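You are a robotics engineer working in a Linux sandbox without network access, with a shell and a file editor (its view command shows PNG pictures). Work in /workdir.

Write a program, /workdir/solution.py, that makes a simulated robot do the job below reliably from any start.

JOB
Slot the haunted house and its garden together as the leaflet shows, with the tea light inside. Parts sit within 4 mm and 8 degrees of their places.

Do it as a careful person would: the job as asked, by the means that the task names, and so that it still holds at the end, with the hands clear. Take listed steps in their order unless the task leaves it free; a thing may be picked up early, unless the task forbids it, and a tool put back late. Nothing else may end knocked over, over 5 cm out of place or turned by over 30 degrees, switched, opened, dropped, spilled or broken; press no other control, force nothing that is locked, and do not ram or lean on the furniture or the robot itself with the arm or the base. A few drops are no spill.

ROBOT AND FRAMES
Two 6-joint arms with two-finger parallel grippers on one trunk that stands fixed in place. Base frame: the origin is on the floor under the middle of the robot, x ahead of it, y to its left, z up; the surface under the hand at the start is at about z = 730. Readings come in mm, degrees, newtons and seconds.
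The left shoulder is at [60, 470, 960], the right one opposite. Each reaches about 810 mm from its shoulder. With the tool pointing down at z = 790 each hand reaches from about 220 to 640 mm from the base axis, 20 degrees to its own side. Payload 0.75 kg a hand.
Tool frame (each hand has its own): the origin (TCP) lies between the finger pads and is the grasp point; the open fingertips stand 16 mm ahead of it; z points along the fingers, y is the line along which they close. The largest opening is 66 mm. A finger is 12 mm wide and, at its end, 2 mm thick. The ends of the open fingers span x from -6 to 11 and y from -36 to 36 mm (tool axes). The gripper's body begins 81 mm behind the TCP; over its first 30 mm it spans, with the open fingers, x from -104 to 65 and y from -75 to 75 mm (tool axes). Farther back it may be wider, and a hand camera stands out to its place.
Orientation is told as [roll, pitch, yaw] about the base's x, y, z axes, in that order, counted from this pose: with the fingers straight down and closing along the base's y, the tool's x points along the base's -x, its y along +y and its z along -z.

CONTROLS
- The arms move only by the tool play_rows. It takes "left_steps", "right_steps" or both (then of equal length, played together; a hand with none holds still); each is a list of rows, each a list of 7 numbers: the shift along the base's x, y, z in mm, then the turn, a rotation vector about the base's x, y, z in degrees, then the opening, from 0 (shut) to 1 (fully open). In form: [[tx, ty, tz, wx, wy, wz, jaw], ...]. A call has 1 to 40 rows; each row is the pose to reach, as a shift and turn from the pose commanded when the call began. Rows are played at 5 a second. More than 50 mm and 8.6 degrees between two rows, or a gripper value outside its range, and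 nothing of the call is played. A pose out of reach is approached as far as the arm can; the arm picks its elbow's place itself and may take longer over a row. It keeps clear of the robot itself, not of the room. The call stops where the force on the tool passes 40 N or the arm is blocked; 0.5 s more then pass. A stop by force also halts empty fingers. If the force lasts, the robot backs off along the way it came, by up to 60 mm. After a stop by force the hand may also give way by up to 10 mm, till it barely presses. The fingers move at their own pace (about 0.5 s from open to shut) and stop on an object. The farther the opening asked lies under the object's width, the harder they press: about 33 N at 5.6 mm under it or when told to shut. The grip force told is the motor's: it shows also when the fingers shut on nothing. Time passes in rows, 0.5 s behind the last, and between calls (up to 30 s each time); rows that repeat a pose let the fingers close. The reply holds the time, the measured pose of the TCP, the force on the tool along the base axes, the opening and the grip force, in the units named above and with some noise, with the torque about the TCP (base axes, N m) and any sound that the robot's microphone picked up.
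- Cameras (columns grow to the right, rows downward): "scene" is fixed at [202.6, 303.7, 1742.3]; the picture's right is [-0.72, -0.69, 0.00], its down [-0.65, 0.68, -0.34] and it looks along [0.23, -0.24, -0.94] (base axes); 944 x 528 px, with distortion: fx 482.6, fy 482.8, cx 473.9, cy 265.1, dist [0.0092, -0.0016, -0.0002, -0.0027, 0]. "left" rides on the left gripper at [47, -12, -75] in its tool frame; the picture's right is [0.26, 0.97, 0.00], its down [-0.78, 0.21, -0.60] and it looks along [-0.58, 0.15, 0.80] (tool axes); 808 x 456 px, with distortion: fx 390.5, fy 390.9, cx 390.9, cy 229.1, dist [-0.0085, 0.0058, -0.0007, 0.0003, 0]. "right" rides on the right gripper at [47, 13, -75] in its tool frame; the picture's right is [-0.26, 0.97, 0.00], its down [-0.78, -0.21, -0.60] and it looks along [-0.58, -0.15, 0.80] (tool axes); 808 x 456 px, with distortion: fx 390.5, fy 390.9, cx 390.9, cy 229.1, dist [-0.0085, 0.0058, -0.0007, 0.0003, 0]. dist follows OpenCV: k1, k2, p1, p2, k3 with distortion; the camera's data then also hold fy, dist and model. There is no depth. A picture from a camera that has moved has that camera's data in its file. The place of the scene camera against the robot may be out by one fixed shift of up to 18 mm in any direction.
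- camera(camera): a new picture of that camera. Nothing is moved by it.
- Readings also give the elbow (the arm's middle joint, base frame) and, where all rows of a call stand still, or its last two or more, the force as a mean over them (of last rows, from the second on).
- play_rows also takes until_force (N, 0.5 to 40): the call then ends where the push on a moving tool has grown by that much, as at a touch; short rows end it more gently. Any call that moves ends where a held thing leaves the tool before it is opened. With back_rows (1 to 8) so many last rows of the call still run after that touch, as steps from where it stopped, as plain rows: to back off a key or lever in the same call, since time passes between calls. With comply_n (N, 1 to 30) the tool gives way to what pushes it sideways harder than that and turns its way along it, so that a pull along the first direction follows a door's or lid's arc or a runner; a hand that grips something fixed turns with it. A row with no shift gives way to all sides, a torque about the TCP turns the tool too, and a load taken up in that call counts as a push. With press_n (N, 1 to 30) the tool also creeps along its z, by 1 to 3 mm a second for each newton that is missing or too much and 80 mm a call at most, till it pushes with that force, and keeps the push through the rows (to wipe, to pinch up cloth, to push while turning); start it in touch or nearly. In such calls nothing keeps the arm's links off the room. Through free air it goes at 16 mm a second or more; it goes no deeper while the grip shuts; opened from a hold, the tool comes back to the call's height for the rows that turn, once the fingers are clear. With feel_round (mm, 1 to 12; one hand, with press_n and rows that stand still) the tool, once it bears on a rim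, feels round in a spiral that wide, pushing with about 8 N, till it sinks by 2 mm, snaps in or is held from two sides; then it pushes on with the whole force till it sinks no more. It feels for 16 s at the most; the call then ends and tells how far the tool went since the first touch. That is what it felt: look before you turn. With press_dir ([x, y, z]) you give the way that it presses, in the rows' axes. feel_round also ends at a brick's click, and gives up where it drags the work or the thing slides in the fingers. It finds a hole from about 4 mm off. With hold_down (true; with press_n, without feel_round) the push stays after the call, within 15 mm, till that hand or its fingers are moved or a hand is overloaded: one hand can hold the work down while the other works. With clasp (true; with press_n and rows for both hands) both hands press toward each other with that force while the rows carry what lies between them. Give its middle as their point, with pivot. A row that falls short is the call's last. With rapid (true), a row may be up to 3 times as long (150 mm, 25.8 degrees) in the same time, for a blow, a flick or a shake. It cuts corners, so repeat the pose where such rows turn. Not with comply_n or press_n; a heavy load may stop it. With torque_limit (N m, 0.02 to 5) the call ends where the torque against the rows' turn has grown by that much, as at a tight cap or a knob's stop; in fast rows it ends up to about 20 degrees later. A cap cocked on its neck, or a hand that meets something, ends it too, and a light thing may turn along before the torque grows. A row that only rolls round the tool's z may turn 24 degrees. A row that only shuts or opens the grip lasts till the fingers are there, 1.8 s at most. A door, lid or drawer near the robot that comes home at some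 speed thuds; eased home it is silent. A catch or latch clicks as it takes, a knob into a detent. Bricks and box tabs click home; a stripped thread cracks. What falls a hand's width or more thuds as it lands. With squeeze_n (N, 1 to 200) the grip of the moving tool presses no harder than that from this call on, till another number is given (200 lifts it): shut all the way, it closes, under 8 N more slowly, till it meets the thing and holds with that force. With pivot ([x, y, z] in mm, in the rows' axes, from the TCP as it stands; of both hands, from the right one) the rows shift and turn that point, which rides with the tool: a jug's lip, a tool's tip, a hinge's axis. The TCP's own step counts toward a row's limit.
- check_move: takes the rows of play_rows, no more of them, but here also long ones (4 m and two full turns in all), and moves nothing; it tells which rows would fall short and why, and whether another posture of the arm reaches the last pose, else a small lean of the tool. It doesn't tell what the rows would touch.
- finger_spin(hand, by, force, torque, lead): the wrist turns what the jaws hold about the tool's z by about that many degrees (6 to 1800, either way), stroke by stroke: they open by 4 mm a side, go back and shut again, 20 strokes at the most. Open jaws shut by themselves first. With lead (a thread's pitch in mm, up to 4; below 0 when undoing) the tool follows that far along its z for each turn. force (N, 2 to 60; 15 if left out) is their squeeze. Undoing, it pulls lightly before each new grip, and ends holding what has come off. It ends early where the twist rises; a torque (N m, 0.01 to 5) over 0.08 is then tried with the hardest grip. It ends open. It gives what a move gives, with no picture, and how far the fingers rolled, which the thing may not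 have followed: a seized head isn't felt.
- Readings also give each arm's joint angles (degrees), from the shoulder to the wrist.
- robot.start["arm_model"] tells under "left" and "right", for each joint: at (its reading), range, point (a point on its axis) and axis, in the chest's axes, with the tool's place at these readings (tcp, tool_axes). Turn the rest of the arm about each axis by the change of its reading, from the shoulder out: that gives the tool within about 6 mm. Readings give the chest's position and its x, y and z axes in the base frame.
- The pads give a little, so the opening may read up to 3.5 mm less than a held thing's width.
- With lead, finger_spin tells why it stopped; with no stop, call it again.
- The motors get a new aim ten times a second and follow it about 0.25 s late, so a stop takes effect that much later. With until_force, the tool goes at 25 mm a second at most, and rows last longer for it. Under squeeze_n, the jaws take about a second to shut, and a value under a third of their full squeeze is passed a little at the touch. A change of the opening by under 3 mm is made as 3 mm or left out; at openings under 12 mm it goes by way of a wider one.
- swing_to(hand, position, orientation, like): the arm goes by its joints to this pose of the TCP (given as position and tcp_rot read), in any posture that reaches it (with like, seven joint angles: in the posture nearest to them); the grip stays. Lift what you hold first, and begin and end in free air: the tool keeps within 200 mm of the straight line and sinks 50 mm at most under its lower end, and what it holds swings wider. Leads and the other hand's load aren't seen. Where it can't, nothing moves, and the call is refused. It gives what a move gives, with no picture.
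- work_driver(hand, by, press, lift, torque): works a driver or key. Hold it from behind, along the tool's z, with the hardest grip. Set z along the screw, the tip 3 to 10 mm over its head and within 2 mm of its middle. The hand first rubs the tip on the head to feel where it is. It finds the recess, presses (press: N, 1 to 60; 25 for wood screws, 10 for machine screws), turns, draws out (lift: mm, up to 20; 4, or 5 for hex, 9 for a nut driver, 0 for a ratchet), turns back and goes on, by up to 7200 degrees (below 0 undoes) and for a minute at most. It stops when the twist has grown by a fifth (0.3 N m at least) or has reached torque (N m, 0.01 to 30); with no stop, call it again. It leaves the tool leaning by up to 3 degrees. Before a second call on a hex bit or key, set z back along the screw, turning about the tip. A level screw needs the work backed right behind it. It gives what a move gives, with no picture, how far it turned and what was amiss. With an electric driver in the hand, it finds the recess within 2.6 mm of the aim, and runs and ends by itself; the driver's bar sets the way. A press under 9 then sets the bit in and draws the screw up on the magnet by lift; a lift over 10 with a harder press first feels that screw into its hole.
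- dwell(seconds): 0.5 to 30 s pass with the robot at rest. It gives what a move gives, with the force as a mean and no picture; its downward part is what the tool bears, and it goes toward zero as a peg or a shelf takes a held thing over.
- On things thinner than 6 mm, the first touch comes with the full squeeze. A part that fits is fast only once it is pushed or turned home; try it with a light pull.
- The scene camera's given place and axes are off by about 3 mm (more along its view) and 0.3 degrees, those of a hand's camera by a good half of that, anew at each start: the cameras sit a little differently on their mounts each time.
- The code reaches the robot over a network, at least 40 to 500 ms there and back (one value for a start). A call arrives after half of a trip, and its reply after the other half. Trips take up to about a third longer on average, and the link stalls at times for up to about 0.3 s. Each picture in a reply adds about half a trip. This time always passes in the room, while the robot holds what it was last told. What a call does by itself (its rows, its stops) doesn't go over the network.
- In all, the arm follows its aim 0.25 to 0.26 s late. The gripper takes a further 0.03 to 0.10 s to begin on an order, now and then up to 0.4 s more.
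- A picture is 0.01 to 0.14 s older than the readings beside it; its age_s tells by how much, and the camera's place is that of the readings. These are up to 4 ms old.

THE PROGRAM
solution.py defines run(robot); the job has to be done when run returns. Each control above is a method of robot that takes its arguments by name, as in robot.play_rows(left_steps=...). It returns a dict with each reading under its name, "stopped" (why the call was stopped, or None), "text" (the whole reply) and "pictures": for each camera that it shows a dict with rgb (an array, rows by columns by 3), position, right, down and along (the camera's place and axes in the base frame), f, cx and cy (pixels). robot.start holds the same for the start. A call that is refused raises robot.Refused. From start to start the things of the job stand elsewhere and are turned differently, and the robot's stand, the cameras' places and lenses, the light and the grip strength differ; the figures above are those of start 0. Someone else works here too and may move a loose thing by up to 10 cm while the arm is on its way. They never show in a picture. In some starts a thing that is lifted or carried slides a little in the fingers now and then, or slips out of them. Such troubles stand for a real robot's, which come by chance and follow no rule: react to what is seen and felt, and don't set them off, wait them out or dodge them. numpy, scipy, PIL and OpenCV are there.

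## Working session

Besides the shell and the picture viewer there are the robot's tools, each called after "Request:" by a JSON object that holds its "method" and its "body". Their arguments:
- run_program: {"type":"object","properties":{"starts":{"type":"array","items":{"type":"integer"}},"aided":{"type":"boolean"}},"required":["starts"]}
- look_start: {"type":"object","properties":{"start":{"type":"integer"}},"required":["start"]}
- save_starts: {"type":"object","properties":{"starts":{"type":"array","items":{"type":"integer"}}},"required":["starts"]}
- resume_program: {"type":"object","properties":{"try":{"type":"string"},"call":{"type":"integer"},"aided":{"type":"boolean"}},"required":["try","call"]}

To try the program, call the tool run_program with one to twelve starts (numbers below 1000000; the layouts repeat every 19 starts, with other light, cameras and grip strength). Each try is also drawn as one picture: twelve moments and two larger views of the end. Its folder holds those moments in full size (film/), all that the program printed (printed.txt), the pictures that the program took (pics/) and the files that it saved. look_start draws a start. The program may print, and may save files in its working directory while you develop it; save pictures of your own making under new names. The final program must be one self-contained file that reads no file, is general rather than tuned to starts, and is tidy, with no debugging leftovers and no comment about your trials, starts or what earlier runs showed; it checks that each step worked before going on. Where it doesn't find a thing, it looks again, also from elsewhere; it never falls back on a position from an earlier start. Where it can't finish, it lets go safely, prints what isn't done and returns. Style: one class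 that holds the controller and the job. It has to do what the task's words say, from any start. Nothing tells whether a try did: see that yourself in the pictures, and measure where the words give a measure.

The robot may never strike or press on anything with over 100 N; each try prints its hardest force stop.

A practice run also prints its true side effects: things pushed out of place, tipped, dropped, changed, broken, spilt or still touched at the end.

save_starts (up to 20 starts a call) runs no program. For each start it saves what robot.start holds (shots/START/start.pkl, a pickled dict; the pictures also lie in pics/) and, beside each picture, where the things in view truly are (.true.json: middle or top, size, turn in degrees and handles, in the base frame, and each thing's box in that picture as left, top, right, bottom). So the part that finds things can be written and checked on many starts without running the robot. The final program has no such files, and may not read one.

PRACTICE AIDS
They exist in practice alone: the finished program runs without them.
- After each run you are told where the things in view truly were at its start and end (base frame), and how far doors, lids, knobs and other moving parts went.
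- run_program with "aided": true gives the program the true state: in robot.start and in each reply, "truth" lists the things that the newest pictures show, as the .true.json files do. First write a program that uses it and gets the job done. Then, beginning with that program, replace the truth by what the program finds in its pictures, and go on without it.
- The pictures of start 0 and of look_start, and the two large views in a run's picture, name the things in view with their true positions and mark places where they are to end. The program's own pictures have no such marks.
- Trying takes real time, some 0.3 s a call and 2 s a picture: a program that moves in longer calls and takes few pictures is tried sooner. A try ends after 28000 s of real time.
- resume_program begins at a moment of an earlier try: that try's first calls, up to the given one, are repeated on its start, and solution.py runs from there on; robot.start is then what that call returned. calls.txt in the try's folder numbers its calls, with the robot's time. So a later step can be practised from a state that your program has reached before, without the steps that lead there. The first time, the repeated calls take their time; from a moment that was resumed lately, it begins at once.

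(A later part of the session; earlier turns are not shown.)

```bash
cd /workdir; cat src/c_shapes.py src/e_space.py
```

```text
# -------------------------------------------------------------------- shapes

ANY = (np.nan,) * 3
GREEN, EARTH, STONE = (120, 161, 114), (150, 112, 78), (200, 185, 164)
RIM, SLOT, WOOD, GRAIN = (215, 205, 180), (50, 42, 34), (186, 145, 104), (145, 110, 80)
PURPLE, YELLOW, INK, WHITE = (135, 96, 140), (217, 162, 55), (54, 45, 42), (215, 197, 178)
GREY, ASH, ORANGE, VIOLET = (130, 120, 116), (135, 125, 120), (200, 90, 40), (90, 55, 90)
BLACK, BROWN, SLATE, BRICK = (52, 43, 38), (112, 71, 42), (60, 52, 60), (138, 70, 57)
BOARD = (175, 155, 135)
CARD, TAB, SLAB = 3.0, 9.0, 12.0


def sides_of(corners):
    return zip(corners, np.roll(corners, -1, axis=0))


def normal_of(corners):
    return unit(np.cross(corners, np.roll(corners, -1, axis=0)).sum(0))


def rectangle(u, v, half_u, half_v):
    return [(u + a * half_u, v + b * half_v) for a, b in ((-1, -1), (1, -1), (1, 1), (-1, 1))]


def arc(u, v, radius_u, radius_v, first, last, count):
    angles = np.radians(np.linspace(first, last, count))
    return list(zip(u + radius_u * np.cos(angles), v + radius_v * np.sin(angles)))


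def oval(u, v, radius_u, radius_v, count=20):
    swell = 1 + (np.pi / count) ** 2 / 3
    return arc(u, v, radius_u * swell, radius_v * swell, 0, 360 - 360 / count, count)


def flipped(outline):
    return [(-u, v) for u, v in outline[::-1]]


def mirrored(half):
    """A whole outline from its right half, which runs upward."""
    return half + [point for point in flipped(half) if abs(point[0]) > 1e-6]


def level(outline, z):
    return np.array([(u, v, z) for u, v in outline])


def prism(outline, low, high, colour, rim_colour):
    """Faces as (corners, colour); corners run anticlockwise as seen from outside."""
    walls = [(np.array([(*a, low), (*b, low), (*b, high), (*a, high)]), rim_colour)
             for a, b in sides_of(outline)]
    return [(level(outline, high), colour), (level(outline[::-1], low), colour)] + walls


def spaced(a, b, pitch):
    count = max(1, round(length(b - a) / pitch))
    return a + np.outer((np.arange(count) + 0.5) / count, b - a)


def face_points(corners, pitch):
    """Points along the rim of a face and over its inside."""
    normal, along = normal_of(corners), unit(corners[1] - corners[0])
    plane = from_axes(along, np.cross(normal, along), normal, corners[0])
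    flat = carry(inverse(plane), corners)[:, :2].astype(np.float32)
    grid = itertools.product(*(np.arange(a, b, pitch) for a, b in zip(flat.min(0), flat.max(0))))
    inside = [(u, v, 0) for u, v in grid if cv2.pointPolygonTest(flat, (u, v), True) > pitch / 2]
    rim = [spaced(a, b, pitch) for a, b in sides_of(corners)]
    return np.vstack([corners, *rim, carry(plane, np.reshape(inside, (-1, 3)))])


def thinned(points, pitch):
    return points[np.unique(np.round(points / pitch), axis=0, return_index=True)[1]]


def hull_planes(corners):
    return np.unique(ConvexHull(corners).equations.round(5), axis=0)


def extent(points):
    middle = (points.min(0) + points.max(0)) / 2
    return dict(middle=middle, radius=length(points - middle).max())


def bunched(cloud, padding):
    """Points in compact bunches of equal size, so that far ones can be passed over."""
    depth = max(0, int(np.log2(len(cloud) / 20)))
    size = -(-len(cloud) // 2 ** depth)
    bunches = np.resize(np.c_[cloud, padding + 0 * cloud[:, 0]], (1, size * 2 ** depth, 4))
    for _ in range(depth):
        longest = np.ptp(bunches[..., :3], axis=1).argmax(1)
        order = bunches[np.arange(len(bunches)), :, longest].argsort(1)
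        bunches = np.take_along_axis(bunches, order[..., None], 1).reshape(2 * len(bunches), -1, 4)
    points, paddings = bunches[..., :3], bunches[..., 3]
    centres = points.mean(1)
    return dict(cloud=cloud, bunches=points, paddings=paddings, centres=centres,
                reaches=(length(points - centres[:, None]) + paddings).max(1))


def shape(faces, prints=(), blocks=(), sheet=None):
    """The model of a thing: its edges with the colours on both sides, and its bulk.

    A print is (corners, colour, colour around it). Blocks are the convex pieces
    that hide what lies behind them; a card has a sheet in their stead.
    """
    def beside(a, b, corners, colour):
        normal = normal_of(corners)
        return np.r_[normal, colour, np.abs((corners - a) @ np.cross(normal, unit(b - a))).max()]

    lines = [(a, b, beside(a, b, corners, colour), beside(a, b, corners, ground))
             for corners, colour, ground in prints for a, b in sides_of(corners)]
    rims = {tuple(np.r_[a, b].round(2)): beside(a, b, corners, colour)
            for corners, colour in faces for a, b in sides_of(corners)}
    for ends, left in rims.items():
        back = ends[3:] + ends[:3]
        if back not in rims or ends < back:
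            right = rims.get(back, np.r_[left[:3], ANY, 99])
            lines.append((np.array(ends[:3]), np.array(ends[3:]), left, right))
    rows = np.array([np.r_[point, unit(b - a), left, right]
                     for a, b, left, right in lines for point in spaced(a, b, 2.5)])
    both = rows[:, 6:].reshape(-1, 2, 7)
    cloud = thinned(np.vstack([face_points(corners, 8.0) for corners, _ in faces]), 3.0)
    return Record(points=rows[:, :3], along=rows[:, 3:6], normals=both[..., :3],
                  colours=both[..., 3:6], breadths=both[..., 6], sheet=sheet,
                  blocks=[hull_planes(block) for block in blocks],
                  **extent(rows[:, :3]), **bunched(cloud, 1.5))


def corners_of(faces):
    return np.vstack([corners for corners, _ in faces])


def on_sheet(sheet, u, v):
    """How far points of a card's plane lie inside its outline; below zero outside."""
    place = np.nan_to_num([v, u]) * 2 + 250
    within = np.clip(place, 0, 499)
    return sheet[tuple(within.astype(int))] - np.abs(place - within).max(0) / 2


def card(half, colour, prints=(), holes=()):
    """A card printed alike on both faces: x across, y through, z up from its seat."""
    outline, upright = mirrored(half), turn(X, 90)
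    filled = np.zeros((500, 500), np.uint8)
    for value, polygon in [(1, outline)] + [(0, hole) for hole in holes]:
        cv2.fillPoly(filled, [np.round(np.array(polygon) * 2 + 249.5).astype(int)], value)
    inside, outside = (cv2.distanceTransform(m, cv2.DIST_L2, 5) for m in (filled, 1 - filled))
    faces = [(carry(upright, corners), paint)
             for corners, paint in prism(outline, -CARD / 2, CARD / 2, colour, BOARD)]
    marks = [(carry(turn(Z, back) @ upright, level(polygon, CARD / 2)), paint, ground)
             for polygon, paint, ground in prints for back in (0, 180)]
    return Record(**vars(shape(faces, marks, sheet=(inside - outside) / 2)), colour=colour)


def pair(polygon, colour, ground):
    return [(polygon, colour, ground), (flipped(polygon), colour, ground)]


def tab(half_width, middle=0.0):
    right = [(half_width - 1.5, -TAB), (half_width, 1.5 - TAB), (half_width, 0)]
    return [(middle + u, v) for u, v in (flipped(right) + right if middle else right)]


def gable_wall(opening, frame_around, windows):
    half = tab(9, 24) + [(54, 0), (54, 46), (45.8, 46), (43.8, 44), (43.8, 30), (40.2, 30),
                         (40.2, 70), (0, 115)]
    prints = [(oval(0, 82, 9.6, 9.6), YELLOW, ANY), (opening, ANY, INK),
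              (frame_around, INK, PURPLE)]
    return card(half, PURPLE, prints + windows, [opening])


def slit(depth):
    return [(0, depth), (1.8, depth), (1.8, 2), (3.8, 0)]


def cards():
    picket = [(8.6, 24), (0, 33)]
    gaps = [mark for u in (8.6, 25.8) for v, half in ((2.4, 2.3), (12.35, 3.35))
            for mark in pair(rectangle(u, v, 2.2, half), INK, WHITE)]
    boughs = [(19.5, 0), (10.5, 10.3), (9.7, 38), (26, 44.5), (38, 61), (20, 54), (30.5, 72),
              (31.5, 91), (13, 66), (14.7, 86), (8, 102)]
    grin = [(0, 6.4), (7.2, 7.4), (13.2, 14.3), (7, 11.9), (5, 13.8), (2.7, 11.3)]
    return {
        "door wall": gable_wall(mirrored([(10, 0), (10, 26), (0, 36)]),
                                mirrored([(12.4, 0), (12.4, 27), (0, 39.3)]),
                                pair(rectangle(24, 50, 7, 9), YELLOW, ANY)),
        "window wall": gable_wall(rectangle(0, 34, 13, 13), rectangle(0, 34, 15.5, 15.5), []),
        "side wall": card([(30.2, 0), (32.2, 2), (32.2, 30), (35.8, 30), (35.8, 2), (37.8, 0),
                           (47, 0), (47, 63)], PURPLE,
                          pair(rectangle(14, 36, 7.2, 10.3), YELLOW, ANY)),
        "bat": card(tab(5.5) + [(8.5, 0), (6, 10), (14, 14), (21, 11), (28.7, 15.8), (24, 30),
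                              (7, 22), (5, 33), (0, 28)], VIOLET),
        "black tree": card(tab(14) + boughs + [(u, 102 - v) for u, v in slit(54)[::-1]], BLACK),
        "brown tree": card(slit(48) + boughs, BROWN),
        "gravestone": card(tab(10) + [(16, 0)] + arc(0, 27, 16, 16, 0, 90, 7), GREY,
                           [(rectangle(0, v, half, 0.7), INK, GREY)
                            for v, half in ((11.3, 10), (15.7, 8), (20.1, 10))]),
        "pumpkin": card(tab(7) + arc(0, 15, 23, 18.4, -54, 82, 11) + [(2.5, 41)], ORANGE,
                        pair([(2.7, 19), (12, 19), (7.5, 25.8)], INK, ORANGE)
                        + [(mirrored(grin), INK, ORANGE)]),
        "ghost": card(tab(12.5) + [(19, 0), (15, 25), (22, 34.3), (14, 35.3)]
                      + arc(0, 44, 14, 14, 0, 90, 7), WHITE,
                      pair(oval(5, 46.2, 2.35, 3.45, 10), INK, WHITE)
                      + [(oval(0, 36.3, 2.9, 4, 10), INK, WHITE)]),
        "fence": card(tab(25) + [(43, 0)] + [(u + step, v) for step in (34.4, 17.2, 0)
                                             for u, v in picket], WHITE, gaps),
    }


def slab(half_u, half_v, colour, rim_colour, prints=()):
    faces = prism(rectangle(0, 0, half_u, half_v), -SLAB, 0, colour, rim_colour)
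    return shape(faces, prints, [corners_of(faces)])


def garden():
    """The base: x along it, y from its fences to its house, z up from its top."""
    slots = [(u, v, 9.5) for u in (-39, 9) for v in (4, 72)] + [
        (98, 52, 14.5), (-118, -38, 13), (-62, -38, 7.5), (56, -38, 10.5), (116, -38, 10.5),
        (-95, -82, 25.5), (84, -82, 25.5)]
    prints = [(rectangle(-15, 38, 42, 34), EARTH, GREEN), (oval(-15, 38, 18.8, 18.8), ANY, EARTH),
              (rectangle(-116, 50, 20.25, 20.25), RIM, GREEN),
              (rectangle(-116, 50, 18.5, 18.5), (80, 68, 55), RIM)]
    for u, v, half in slots:
        prints += [(rectangle(u, v, half, 1.8), SLOT, RIM),
                   (rectangle(u, v, half + 1.7, 3.55), RIM, GREEN)]
    prints += [(oval(-19 + 8 * (k % 2), -10 - 16 * k, 15, 6.5), STONE, GREEN) for k in range(6)]
    return slab(150, 100, GREEN, ANY, [(level(p, 0), a, b) for p, a, b in prints])


def tea_light():
    body = prism(oval(0, 0, 18, 18, 24), 0, 16.5, WHITE, ANY)
    flame = prism(oval(0, 0, 3.5, 3.5, 6), 16.5, 35, ANY, ANY)
    return shape(body + flame, blocks=[corners_of(body), corners_of(flame)])


def roof():
    """x across the ridge, z up from the eaves."""
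    section = [(51.9, 0), (54.1, 2.3), (0, 64.3), (0, 59.5)]
    panel = [(carry(turn(X, 90), corners), colour)
             for corners, colour in prism(section, -47.8, 47.8, BOARD, SLATE)]
    del panel[4]
    other = [(carry(turn(Z, 180), corners), colour) for corners, colour in panel]
    chimney = prism(rectangle(0, 0, 10, 10), 53, 84.4, BRICK, BRICK)
    return shape(panel + other + chimney, [(level(rectangle(0, 0, 6, 1.8), 84.4), SLOT, BRICK)],
                 [corners_of(piece) for piece in (panel, other, chimney)])


def tower():
    faces = prism(rectangle(0, 0, 18, 18), 0, 114, WHITE, ASH)
    faces[1] = faces[1][0], ANY
    windows = [(carry(turn(Z, yaw) @ turn(X, 90), level(pane, 18)), YELLOW, ANY)
               for pane in (rectangle(0, 47.2, 4, 6.9), rectangle(0, 87.7, 4.9, 9))
               for yaw in range(0, 360, 90)]
    socket = level(rectangle(0, 0, 15, 15), 114), ANY, WHITE
    return shape(faces, windows + [socket], [corners_of(faces)])


def cap():
    """z up from its seat on the tower."""
    plate = prism(rectangle(0, 0, 21.6, 21.6), 0, 13, SLATE, SLATE)
    spire = [(np.array([a, b, (0, 0, 64)]), ORANGE)
             for a, b in sides_of(level(rectangle(0, 0, 19.8, 19.8), 13))]
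    plug = prism(rectangle(0, 0, 14.5, 14.5), -9, 0, ANY, ANY)
    return shape(plate + spire + plug, blocks=[corners_of(piece) for piece in (plate, spire, plug)])


def leaflet():
    """It leans back along x from its lower edge."""
    page = carry(turn(Y, 30), [(0, 210, 0), (0, -210, 0), (0, -210, 297), (0, 210, 297)])
    return shape([(page, WHITE)], blocks=[np.vstack([page, page * (1, 1, 0)])])


def box(low, high):
    return np.array(list(itertools.product(*zip(low, high))), float)


def bulk(blocks, pitches):
    """The model of a piece of the robot: convex blocks, and padded points all over them."""
    clouds = [thinned(np.vstack([face_points(block[corners], pitch)
                                 for corners in ConvexHull(block).simplices]), pitch)
              for block, pitch in zip(blocks, pitches)]
    cloud = np.vstack(clouds)
    padding = np.repeat(0.25 * np.array(pitches), [len(points) for points in clouds])
    return Record(blocks=[hull_planes(block) for block in blocks], sheet=None,
                  **extent(cloud), **bunched(cloud, padding))


@functools.cache
def gripper(opening):
    sections = [(16, -4, 9, 2), (0, -8, 12, 8), (-22, -18, 19, 17), (-36, -25, 25, 22),
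                (-50, -30, 28, 24), (-78, -25, 22, 26)]
    finger = np.array([(x, opening / 2 + y, z) for z, low, high, thick in sections
                       for x in (low, high) for y in (0, thick)])
    fingers = [piece * (1, sign, 1) for piece in (finger[:8], finger[4:]) for sign in (1, -1)]
    rail, camera = box((-25, -76, -102), (21, 76, -78)), box((35, -24, -96), (65, 24, -70))
    bracket = [box((-126, -23, -150), (-80, 23, -100)), box((-80, -16, -150), (-30, 16, -115))]
    wrist = [box((-32, -26, -150), (32, 26, -100)), box((-32, -36, -232), (32, 36, -150))]
    return bulk([*fingers, rail, camera, *bracket, *wrist], (3, 3, 4, 4, 5, 8, 10, 12, 12, 16))


FOREARM_BULK = bulk([box((-38, -42, -40), (38, 42, FOREARM))], (25,))


# ---------------------------------------------------------- parts and grasps

ROOMY, LIFT, HOVER = 60.0, 30.0, 13.0
BOARDS = ("base", "rack", "leaflet")


def distance_to(model, points):
    """About how far points of a model's frame lie outside it."""
    points = points.astype(np.float32)
    gaps = [functools.reduce(np.maximum, (points @ plane[:3] + plane[3]
                                          for plane in planes.astype(np.float32)))
            for planes in model.blocks]
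    if model.sheet is not None:
        beside = -on_sheet(model.sheet, points[..., 0], points[..., 2])
        gaps.append(np.hypot(np.maximum(np.abs(points[..., 1]) - CARD / 2, 0), np.maximum(beside, 0)))
    return functools.reduce(np.minimum, gaps)


def gaps_between(model, poses, obstacles, enough=ROOMY):
    """For each pose of a model, its distance from the nearest obstacle, up to enough."""
    gaps = np.full(len(poses), float(enough))
    for obstacle in obstacles:
        relative = inverse(world(obstacle)) @ poses
        distance = distance_to(obstacle.shape, carry(relative, model.middle[None])[:, 0])
        near = np.flatnonzero((distance < model.radius + gaps) & (gaps > 0))
        for chunk in np.array_split(near, 1 + len(near) // 200) if len(near) else ():
            distance = distance_to(obstacle.shape, carry(relative[chunk], model.centres))
            bound = np.minimum(gaps[chunk], (distance + model.reaches).min(1))
            rows, bunches = np.nonzero(distance - model.reaches < bound[:, None])
            found = distance_to(obstacle.shape, carry(relative[chunk[rows]], model.bunches[bunches]))
            np.minimum.at(gaps, chunk[rows], (found - model.paddings[bunches]).min(-1))
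    return gaps


def floor_at(z):
    below = Record(blocks=[np.array([[0, 0, 1, 0]])], sheet=None)
    return frame("floor", None, shift(z * Z), shape=below)


STAND = frame("stand", shape=Record(blocks=[np.array([[1, 0, 0, -180], [0, 0, 1, -840]])], sheet=None))


def crowding(hands, rise, opening, obstacles):
    """A cost for how near a gripper comes to things as it rises from each pose."""
    gaps = np.full(len(hands), 11.5)
    for height in np.linspace(0, rise, 2 + int(rise / 25)):
        free = gaps > 0
        gaps[free] = np.minimum(gaps[free], gaps_between(
            gripper(opening), shift(height * Z) @ hands[free], obstacles, 11.5))
    return np.where(gaps > 0, 12 / (np.abs(gaps) + 0.5) - 1, np.inf)


def awkwardness(side, hands, rise):
    """A cost for an arm's postures as it rises from each pose."""
    low, high = (strain(joints_for(side, shift(height * Z) @ hands)) for height in (0, rise))
    return low + 0.3 * high + (angle_between(hands[:, :3, 2], -Z) / 50) ** 2


def varied(poses, costs, count):
    """The indices of the cheapest poses, leaving out those much like a cheaper one."""
    order = np.argsort(costs)[:np.isfinite(costs).sum()]
    cells = np.c_[poses[order, :3, 3] / 10, poses[order, :3, 2] * 5, poses[order, :3, 0]].round()
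    return order[np.sort(np.unique(cells, axis=0, return_index=True)[1])][:count]


def grasps_at(points, yaws, bite, leans=np.arange(0, 360, 5)):
    """Tool poses round closing axes that pass through points; the tips reach bite beyond."""
    approach = turn(Y, leans) @ TOOL_DOWN @ shift((-2.5, 0, bite - FINGERTIP))
    axes = shift(np.array(points, float))[:, None] @ turn(Z, np.array(yaws, float))
    return (axes[:, :, None] @ approach).reshape(-1, 4, 4)


def card_grasps(model):
    """The grasps by a card's faces that have enough of it between the pads, and their costs."""
    pitch = max(4.0, model.radius / 12)
    points = grid(np.arange(-13, 14) * pitch, [0], np.arange(-4, 115, pitch))
    grasps = grasps_at(points[on_sheet(model.sheet, points[:, 0], points[:, 2]) > 1], [0], 5)

    def covered(across, along):
        spots = carry(grasps, grid(across, [0], along))
        return (on_sheet(model.sheet, spots[..., 0], spots[..., 2]) > 0).mean(1)

    pads, tips = covered((-2.5, 2.5, 7.5), range(-3, 16, 3)), covered((-2.5, 2.5, 7.5), (10, 14))
    good = (pads > 0.48) & (tips > 0.8) & (covered([2.5], (-10, -30)) == 0)
    centres = carry(grasps, [(2.5, 0, 8)])[:, 0]
    costs = 5 * (1 - pads) ** 2 + length(centres - model.middle) / 80 + np.abs(centres[:, 0]) / 25
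    return grasps[good], costs[good]


def peg(toe, tilts, inset, overrun):
    """How a part finds its hole: tilted so that one toe is lowest, it comes down so far inside
    the hole's corner, and slides so far against that corner."""
    return Record(toe=np.array(toe), tilts=np.array(tilts), inset=np.array(inset),
                  overrun=np.array(overrun))


def tab_peg(model):
    foot = np.abs(model.cloud[model.cloud[:, 2] < 1 - TAB, 0]).max(initial=0)
    tilt = np.degrees(1.25 / foot) if foot > 20 else 0
    return peg((foot, CARD / 2, -TAB), (tilt, 12), (0, 1.8), (0, 3)) if foot else None


def block_peg(half_width, bottom):
    return peg((half_width, half_width, bottom), (7, 7), (2.5, 2.5), (2, 2))


def nesting(peg, corner, entry):
    """The poses over its place by which a peg comes down, slides into a corner, and rights itself."""
    inset, overrun = np.array([-peg.inset, peg.overrun]) * corner
    stages = [(0, 0, entry + HOVER, 0), (*inset, entry + 3, 1), (*inset, entry - 2.5, 1),
              (*overrun, entry - 2.7, 1), (*overrun / 2, entry - 5, 0.4), (0, 0, entry - 6, 0)]
    steps = np.array([np.interp(np.arange(31), (0, 6, 11, 19, 26, 30), values)
                      for values in zip(*stages)]).T
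    tilts = steps[:, 3:] * peg.tilts * corner
    return shift(steps[:, :3]) @ about(peg.toe * (*corner, 1),
                                       turn(X, -tilts[:, 1]) @ turn(Y, tilts[:, 0]))


def resting(model, tilt, key):
    """How a thing rests on a level top after a tilt, and the colour that gives it away there."""
    pose = moved((0, 0, 0, *tilt))
    pivot = carry(pose, key.point if key else model.middle)
    return shift(-np.r_[pivot[:2], carry(pose, model.cloud)[:, 2].min()]) @ pose, key


def kind(model, turns, width=0, grasps=np.empty((0, 4, 4)), costs=0, peg=None, key=None, falls=()):
    """What things of one kind share: they look alike after each of so many turns about their z,
    are so wide between the fingers, and may lie tilted in those ways after a fall."""
    opening = min(FULL_OPENING, round(width + 16))
    return Record(shape=model, turns=turn(Z, np.arange(turns) * 360 / turns), width=width,
                  opening=opening, snug=round(width + 5), grasps=grasps, peg=peg,
                  costs=costs + np.zeros(len(grasps)), rests=[resting(model, 0 * Z, key)],
                  falls=[resting(model, tilt, key) for tilt in falls])


def part_kind(*traits, **more):
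    """A kind, without the grasps in which the gripper would touch the part itself."""
    found = kind(*traits, **more)
    part = frame("part", shape=found.shape)
    free = gaps_between(gripper(found.opening), found.grasps, [part], 8) > 5
    found.grasps, found.costs = found.grasps[free], found.costs[free]
    return found


def card_kind(model):
    key = key_colour(model.colour, model.middle[2], model.radius / 2, 0.2)
    found = part_kind(model, 2, CARD, *card_grasps(model), tab_peg(model), key, [90 * X])
    found.rests = []
    return found


def kinds():
    def stacked(heights, yaws=(0,), bite=6):
        return grasps_at([(0, 0, z) for z in heights], yaws, bite)

    leans = np.arange(-40, 41, 5)
    rims = np.vstack([grasps_at([(-142.25, 50, -1.5)], (90, 270), 3.5, leans),
                      grasps_at([(-116, 84.25, -1.5)], (0, 180), 3.5, leans)])
    found = {
        **{name: card_kind(model) for name, model in cards().items()},
        "tea light": part_kind(tea_light(), 24, 36, stacked((12, 14), bite=5),
                               np.repeat((0, 0.7), 72), block_peg(12.7, 0), falls=[90 * Y]),
        "roof": part_kind(roof(), 2, 20, stacked((74, 78), (0, 90), 8),
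                          key=key_colour(BRICK, 78, 8, 0.5), falls=[90 * X, 118 * Y]),
        "tower": part_kind(tower(), 4, 36, stacked(range(20, 105, 12), bite=9), 0, block_peg(18, 0)),
        "cap": part_kind(cap(), 4, 43.2, stacked((6, 8)), 0, block_peg(13, -9),
                         key_colour(ORANGE, 25, 12, 0.4), [52 * Y, 113 * Y]),
        "base": kind(garden(), 1, 15.5, rims, key=key_colour(GREEN, 0, 70, 0.25)),
        "rack": kind(slab(82.5, 120.5, WOOD, GRAIN), 2, key=key_colour(WOOD, 0, 60, 0.4)),
        "leaflet": kind(leaflet(), 1)}
    found["tower"].rests.append(resting(tower(), 90 * Y, key_colour(YELLOW, 66, 36, 0.015)))
    return found


def is_card(thing):
    return thing.shape.sheet is not None


def give_of(part, seated):
    """How a grasp may be off a part's true pose: a card leans in its slot, a loose solid
    swivels in the closing fingers."""
    if is_card(part):
        return about(-TAB / 2 * Z, turn(X, np.array([0, -2.5, 2.5])))
    return turn(Z, np.array([0.0] if seated or len(part.kind.turns) != 4 else [0, -14, 14]))


def step(name, on, place, yaw, depth, numbers=itertools.count()):
    """A part, what it is set on, its place there, and how far it slides into that place."""
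    return Record(name=name, on=on, place=shift(place) @ turn(Z, yaw), depth=depth,
                  number=next(numbers))


LEAFLET = [
    step("tea light", "base", (-15, 38, -4), 0, 4),
    step("window wall", "base", (-15, 72, 0), 0, TAB),
    step("door wall", "base", (-15, 4, 0), 0, TAB),
    step("side wall", "base", (-57, 38, 0), 90, 62),
    step("side wall", "base", (27, 38, 0), 90, 62),
    step("roof", "base", (-15, 38, 55.5), 0, 12),
    step("bat", "roof", (0, 0, 84.4), 0, TAB),
    step("tower", "base", (-116, 50, -10), 0, 10),
    step("cap", "tower", (0, 0, 114), 0, 9),
    step("black tree", "base", (98, 52, 0), 0, TAB),
    step("brown tree", "black tree", (0, 0, 0), 90, 102),
    step("gravestone", "base", (56, -38, 0), 0, TAB),
    step("gravestone", "base", (116, -38, 0), 0, TAB),
    step("pumpkin", "base", (-62, -38, 0), 0, TAB),
    step("ghost", "base", (-118, -38, 0), 0, TAB),
    step("fence", "base", (-95, -82, 0), 0, TAB),
    step("fence", "base", (84, -82, 0), 0, TAB),
]
```

```bash
cd /workdir; cat src/d_vision.py
```

```text
# -------------------------------------------------------------------- vision

TILE = 90.0
TONE_AXES = np.array([[0.7, 6.5, 0], [0.7, -6.5, -4.5], [0.7, 0, 4.5]], np.float32)


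def tone(rgb):
    """Colour in units in which light and shade count for little."""
    return np.log(np.asarray(rgb, np.float32) + 22) @ TONE_AXES


def likeness(a, b):
    gap = a - b
    return np.fmax(0, np.square(4 / (4 + np.einsum("...k,...k", gap, gap))))


def lit(colours, rise):
    """The tones of faces whose normals point upward by that share."""
    return tone(colours * np.interp(rise, (-1, 0, 1), (0.42, 0.6, 1.0))[..., None])


def make_view(picture, pose, gain, robot_bodies):
    """A picture with its camera's frame, and with the blocks of the robot in that frame."""
    lens = np.array([[picture["f"], 0, picture["cx"]], [0, picture["fy"], picture["cy"]], Z])
    plain = cv2.undistort(np.asarray(picture["rgb"]), lens, np.array(picture["dist"], float))
    rgb = cv2.GaussianBlur(plain.astype(np.float32), (0, 0), 0.6) / np.float32(gain)
    return frame("view", None, pose, lens=lens, rgb=rgb, tones=tone(rgb),
                 size=np.array(rgb.shape[1::-1]), screens=screens_for(pose, robot_bodies))


def screens_for(pose, robot_bodies):
    screens = [planes @ inverse(world(body)) @ pose
               for body in robot_bodies for planes in body.shape.blocks]
    return [planes for planes in screens if planes[:, 3].max() > 2]


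def pixels(view, points):
    seen = carry(inverse(world(view)), points)
    depth = np.maximum(seen[..., 2:], 1e-3)
    return seen[..., :2] / depth * np.diag(view.lens)[:2] + view.lens[:2, 2]


def in_frame(view, spots, border=4):
    inside = (spots > border) & (spots < view.size - border)
    return inside[..., 0] & inside[..., 1]


def behind_block(eye, points, planes, margin):
    """Whether the lines from the eye to the points pass through a convex block."""
    start = planes[:, :3] @ eye + planes[:, 3] - margin
    end = planes[:, :3] @ points.T + (planes[:, 3:] - margin)
    front = start > 0
    hidden = (end[front] <= 0).all(0)
    with np.errstate(all="ignore"):
        share = start[:, None] / (start[:, None] - end[:, hidden])
    leave = np.where(end[~front][:, hidden] > 0, share[~front], 1).min(0, initial=1)
    hidden[hidden] = share[front].max(0, initial=0) < leave
    return hidden


def behind_sheet(eye, points, sheet, margin):
    hidden = np.zeros(len(points), bool)
    for face in (-CARD / 2, CARD / 2):
        with np.errstate(all="ignore"):
            share = (face - eye[1]) / (points[:, 1] - eye[1])
            hit = eye + share[:, None] * (points - eye)
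        short = (share > 0) & ((1 - share) * length(points - eye) > 0.6)
        hidden |= short & (on_sheet(sheet, hit[:, 0], hit[:, 2]) > -margin)
    return hidden


def hidden_by_things(eye, points, things, own=None):
    hidden, rays = np.zeros(len(points), bool), unit(points - eye)
    for thing in things:
        pose, model = world(thing), thing.shape
        to_middle = carry(pose, model.middle) - eye
        near = (rays @ to_middle) ** 2 > to_middle @ to_middle - (model.radius + 2) ** 2
        near &= ~hidden
        if near.any():
            back, margin = inverse(pose), -0.3 if thing is own else 0.7
            ends = carry(back, eye), carry(back, points[near])
            for planes in model.blocks:
                hidden[near] |= behind_block(*ends, planes, margin)
            if model.sheet is not None:
                hidden[near] |= behind_sheet(*ends, model.sheet, margin)
    return hidden


def hidden_by_robot(view, points):
    seen, hidden = carry(inverse(world(view)), points), np.zeros(len(points), bool)
    for planes in view.screens:
        hidden |= behind_block(0 * Z, seen, planes, 0.5)
    return hidden


def expected_edges(view, thing, things, stride=1):
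    """The edge points of a thing that a view should show, with the tones on both sides."""
    model, pose, camera, focal = thing.shape, world(thing), world(view), view.lens[0, 0]
    own, ahead, normals, breadths, colours = (values[::stride] for values in (
        model.points, model.along, model.normals, model.breadths, model.colours))
    points, to_eye = carry(pose, own), carry(inverse(pose), camera[:3, 3]) - own
    distance = length(to_eye)
    facing = np.einsum("nsk,nk->ns", normals, to_eye) / distance[:, None]
    wide = (facing > 0.06) & (facing * breadths * focal / distance[:, None] > 2.2)
    tones = np.where(wide[..., None], lit(colours, normals @ pose[2, :3]), np.nan)
    spots = pixels(view, points)
    along = pixels(view, carry(pose, own + ahead)) - spots
    stretch = length(along)
    keep = np.flatnonzero(
        ~np.isnan(tones).all((1, 2)) & (likeness(tones[:, 0], tones[:, 1]) < 0.7)
        & (stretch * distance / focal > 0.25) & in_frame(view, spots))
    keep = keep[~hidden_by_robot(view, points[keep])]
    keep = keep[~hidden_by_things(camera[:3, 3], points[keep], things, thing)]
    return Record(view=view, thing=thing, points=own[keep], spots=spots[keep],
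                  across=along[keep, ::-1] * (-1, 1) / stretch[keep, None],
                  tones=tones[keep].astype(np.float32), weight=np.minimum(1, stretch[keep]))


def sample(image, spots):
    spots = spots.astype(np.float32)
    return cv2.remap(image, spots[..., 0], spots[..., 1], cv2.INTER_LINEAR,
                     borderMode=cv2.BORDER_REPLICATE)


def contrast(tones, before, after):
    """How much better the tones on the two sides of an edge fit than they would if swapped."""
    left, right = tones[..., 0, :], tones[..., 1, :]
    known = np.maximum(1, (~np.isnan(tones[..., 0])).sum(-1))
    return (likeness(before, left) - likeness(after, left)
            + likeness(after, right) - likeness(before, right)) / known


def match_edges(edges, reach):
    """Seeks each edge point across its edge, up to so many pixels off."""
    offsets = np.arange(-reach - 1.5, reach + 1.6, 0.5)
    rgb = sample(edges.view.rgb, edges.spots[:, None] + edges.across[:, None] * offsets[:, None])
    tones, offsets = tone(rgb), offsets[3:-3]
    slope = length(rgb[:, 4:-2] - rgb[:, 2:-4])
    peak = np.zeros(slope.shape, bool)
    peak[:, 1:-1] = (slope[:, 1:-1] >= slope[:, :-2]) & (slope[:, 1:-1] > slope[:, 2:])
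    sides, own = (tones[:, :-6], tones[:, 6:]), np.nanmean(edges.tones, axis=1, keepdims=True)
    faint = (slope > 6) & (np.minimum(*(likeness(own, side) for side in sides)) > 0.6)
    score = peak * (slope > 3) * np.maximum(contrast(edges.tones[:, None], *sides),
                                            faint * (0.12 + slope / 600))
    best = np.clip((score * (1 - 0.3 * (offsets / reach) ** 2)).argmax(1), 1, len(offsets) - 2)
    rows = np.arange(len(best))
    before, top, after = (slope[rows, best + k] for k in (-1, 0, 1))
    fine = np.clip(0.25 * (before - after) / (before - 2 * top + after - 1e-6), -0.5, 0.5)
    edges.found = edges.spots + edges.across * (offsets[best] + fine)[:, None]
    edges.matched = score[rows, best] > 0.12


def evenly(count, most):
    return np.linspace(0, count - 1, min(most, count)).astype(int)


def edge_scores(view, spots, across, tones, gap):
    """How well edges fit at each of several sets of spots."""
    before, after = (sample(view.tones, spots + side * gap * across) for side in (-1, 1))
    shown = in_frame(view, spots) & ~np.isnan(before[..., 0] + after[..., 0])
    return (contrast(tones, before, after) * shown).mean(-1)


def best_offset(view, edge_sets, reach):
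    """The shift in the picture at which the expected edges fit best."""
    spots, across, tones = (np.concatenate([getattr(edges, key) for edges in edge_sets])
                            for key in ("spots", "across", "tones"))
    best, pitch, some = np.zeros(2), max(1.0, reach / 12), evenly(len(spots), 200)
    for span, step in ((reach, pitch), (pitch, 1.0))[:1 + (pitch > 1)]:
        offsets = best + grid(*[np.arange(-span, span + 0.1, step)] * 2)
        scores = edge_scores(view, spots[some] + offsets[:, None], across[some], tones[some],
                             1 + step / 2)
        best = offsets[scores.argmax()]
    return best


def edge_equations(edges, nodes):
    """How far each edge point misses, and how steps of the free frames would move it."""
    view, camera = edges.view, world(edges.view)
    points = carry(world(edges.thing), edges.points)
    seen = carry(inverse(camera), points)
    edges.miss = ((edges.found - pixels(view, points)) * edges.across).sum(1)
    across = edges.across * np.diag(view.lens)[:2]
    pull = np.c_[across, -(across * seen[:, :2]).sum(1) / seen[:, 2]] / seen[:, 2:]
    slopes = np.zeros((len(points), len(nodes), 6))
    for k, node in enumerate(nodes):
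        sign = rides_on(edges.thing, node) - rides_on(view, node)
        if sign:
            pose = world(node)
            local = pull @ camera[:3, :3].T @ pose[:3, :3]
            lever = np.radians(np.cross(carry(inverse(pose), points), local))
            slopes[:, k] = sign * np.c_[local, lever]
    return slopes.reshape(len(points), -1)


def fit(views, targets, things, free, search=0, reaches=(6, 4, 2.5, 2)):
    """Moves the free frames until the targets' edges lie on those in the views.

    free lists (frame, how far it may be out along and about its own axes).
    """
    nodes, starts = [node for node, _ in free], [node.local for node, _ in free]
    prior = np.concatenate([doubt for _, doubt in free]).astype(float) ** -2
    for stage, reach in enumerate(reaches):
        edge_sets = []
        for view in views:
            shown = [expected_edges(view, thing, things) for thing in targets]
            shown = [edges for edges in shown if len(edges.spots)]
            for _, group in itertools.groupby(shown, lambda edges: id(root_of(edges.thing))):
                group = list(group)
                wide = search and not stage and sum(len(edges.spots) for edges in group) > 25
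                offset = best_offset(view, group, search) if wide else 0
                for edges in group:
                    edges.spots = edges.spots + offset
                    match_edges(edges, reach)
            edge_sets += shown
        for repeat in range(4):
            scale = search if search and not stage and not repeat else max(0.5, reach / 4)
            gone = [step_of(inverse(start) @ node.local) for start, node in zip(starts, nodes)]
            information, pull = np.diag(prior), -prior * np.concatenate(gone)
            for edges in edge_sets:
                slopes = edge_equations(edges, nodes)
                weight = edges.matched * edges.weight / (1 + (edges.miss / scale) ** 2)
                information += slopes.T @ (slopes * weight[:, None])
                pull += slopes.T @ (weight * edges.miss)
            for node, step in zip(nodes, np.linalg.solve(information, pull).reshape(-1, 6)):
                node.local = node.local @ moved(step)
    return Record(edges=edge_sets, information=information)


def agreement(result, thing, view=None):
    """How many of the expected edge points of a thing, or of all, a fit found, and their share."""
    hits = [edges.matched & (np.abs(edges.miss) < 1.1) for edges in result.edges
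            if (thing is None or edges.thing is thing) and (view is None or edges.view is view)]
    count = sum(int(hit.sum()) for hit in hits)
    return count, count / max(1, sum(map(len, hits)))


def rating_of(result, thing):
    """From 0 to 1: how surely a fit of one thing has found it, and pinned it both ways."""
    count, share = agreement(result, thing)
    flat = world(thing)[:2, :3]
    pinned = np.linalg.eigvalsh(flat @ result.information[:3, :3] @ flat.T).min()
    return share * min(1, count / max(45, thing.shape.radius), pinned / 10)


def foreseen_doubt(view, targets, things, free):
    """How unsure the first free frame would be after a fit to a view, in mm."""
    information = np.diag(np.concatenate([doubt for _, doubt in free]).astype(float) ** -2)
    for thing in targets:
        edges = expected_edges(view, thing, things)
        if len(edges.spots):
            edges.found = edges.spots
            slopes = edge_equations(edges, [node for node, _ in free])
            information += slopes.T @ (slopes * edges.weight[:, None])
    return np.sqrt(np.diag(inverse(information))[:6] @ (1, 1, 1, 0.4, 0.4, 0.4))


def without_robot(view):
    """The same view, blank where the robot is in the way."""
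    spots = grid(*[np.arange(4, size, 8) for size in view.size[::-1]], [1])[:, (1, 0, 2)]
    hidden = hidden_by_robot(view, carry(world(view), 250 * unit(spots @ inverse(view.lens).T)))
    hidden = hidden.reshape(view.size[1] // 8, -1).astype(np.uint8)
    hidden = cv2.resize(hidden, view.size, interpolation=cv2.INTER_NEAREST)[..., None]
    tones = np.where(hidden, np.float32(np.nan), view.tones)
    return frame("view", None, world(view), lens=view.lens, size=view.size, tones=tones, screens=[])


def key_colour(colour, height, radius, share):
    """A colour that fills a share of the disc round a point on a thing's z axis."""
    return Record(colour=np.array(colour), point=height * Z, radius=radius, share=share)


def shows_key(view, poses, key):
    keyed = np.max([likeness(view.tones[::2, ::2], lit(key.colour, rise)) for rise in (0, 1)], 0)
    sums, points = cv2.integral(np.uint8(keyed > 0.55)), carry(poses, [key.point])[:, 0]
    spots = pixels(view, points)
    half = key.radius * view.lens[0, 0] / length(points - world(view)[:3, 3])[:, None]
    (left, top), (right, bottom) = (
        (np.clip(spots + side * half, 0, view.size) / 2).astype(int).T for side in (-1, 1))
    count = sums[bottom, right] - sums[top, right] - sums[bottom, left] + sums[top, left]
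    return count > key.share * half[:, 0] ** 2


def sightings(view, thing, things, tiles, attitudes, key):
    """The likeliest pose of a thing on each tile and in each attitude, with its score."""
    view, model, found = without_robot(view), thing.shape, []
    pitch, stride = max(3.0, model.radius / 25), 1 + len(model.points) // 250
    shifts = grid(*[np.arange(-TILE / 2, TILE / 2 + 1, pitch)] * 2, [0])
    places = np.asarray(tiles)[:, None] + shifts
    middles = places + carry(attitudes[0], model.middle)
    vacancies = in_frame(view, pixels(view, middles), -model.radius / 2)
    if key:
        vacancies[vacancies] = shows_key(view, shift(places[vacancies]) @ attitudes[0], key)
    for other in things:
        vacancies[vacancies] = distance_to(
            other.shape, carry(inverse(world(other)), middles[vacancies])) > 5
    for own, vacant in zip(places, vacancies):
        centre = own[vacant].mean(0) if vacant.any() else None
        for attitude in attitudes if vacant.any() else ():
            thing.local = shift(centre) @ attitude
            edges = expected_edges(view, thing, things + [thing], stride)
            if len(edges.spots) * stride > 20:
                gap = 0.5 + 0.7 * pitch * view.lens[0, 0] / length(centre - view.local[:3, 3])
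                kept = own[vacant]
                for count, most in ((14, 50), (70, 1))[len(kept) < 70:]:
                    some = evenly(len(edges.spots), count)
                    spots = pixels(view, carry(attitude, edges.points[some]) + kept[:, None])
                    scores = edge_scores(view, spots, edges.across[some], edges.tones[some], gap)
                    kept = kept[np.argsort(-scores)[:most]]
                found.append((scores.max() * np.sqrt(edges.weight.sum()), shift(kept[0]) @ attitude))
    return sorted(found, key=lambda sighting: -sighting[0])
```

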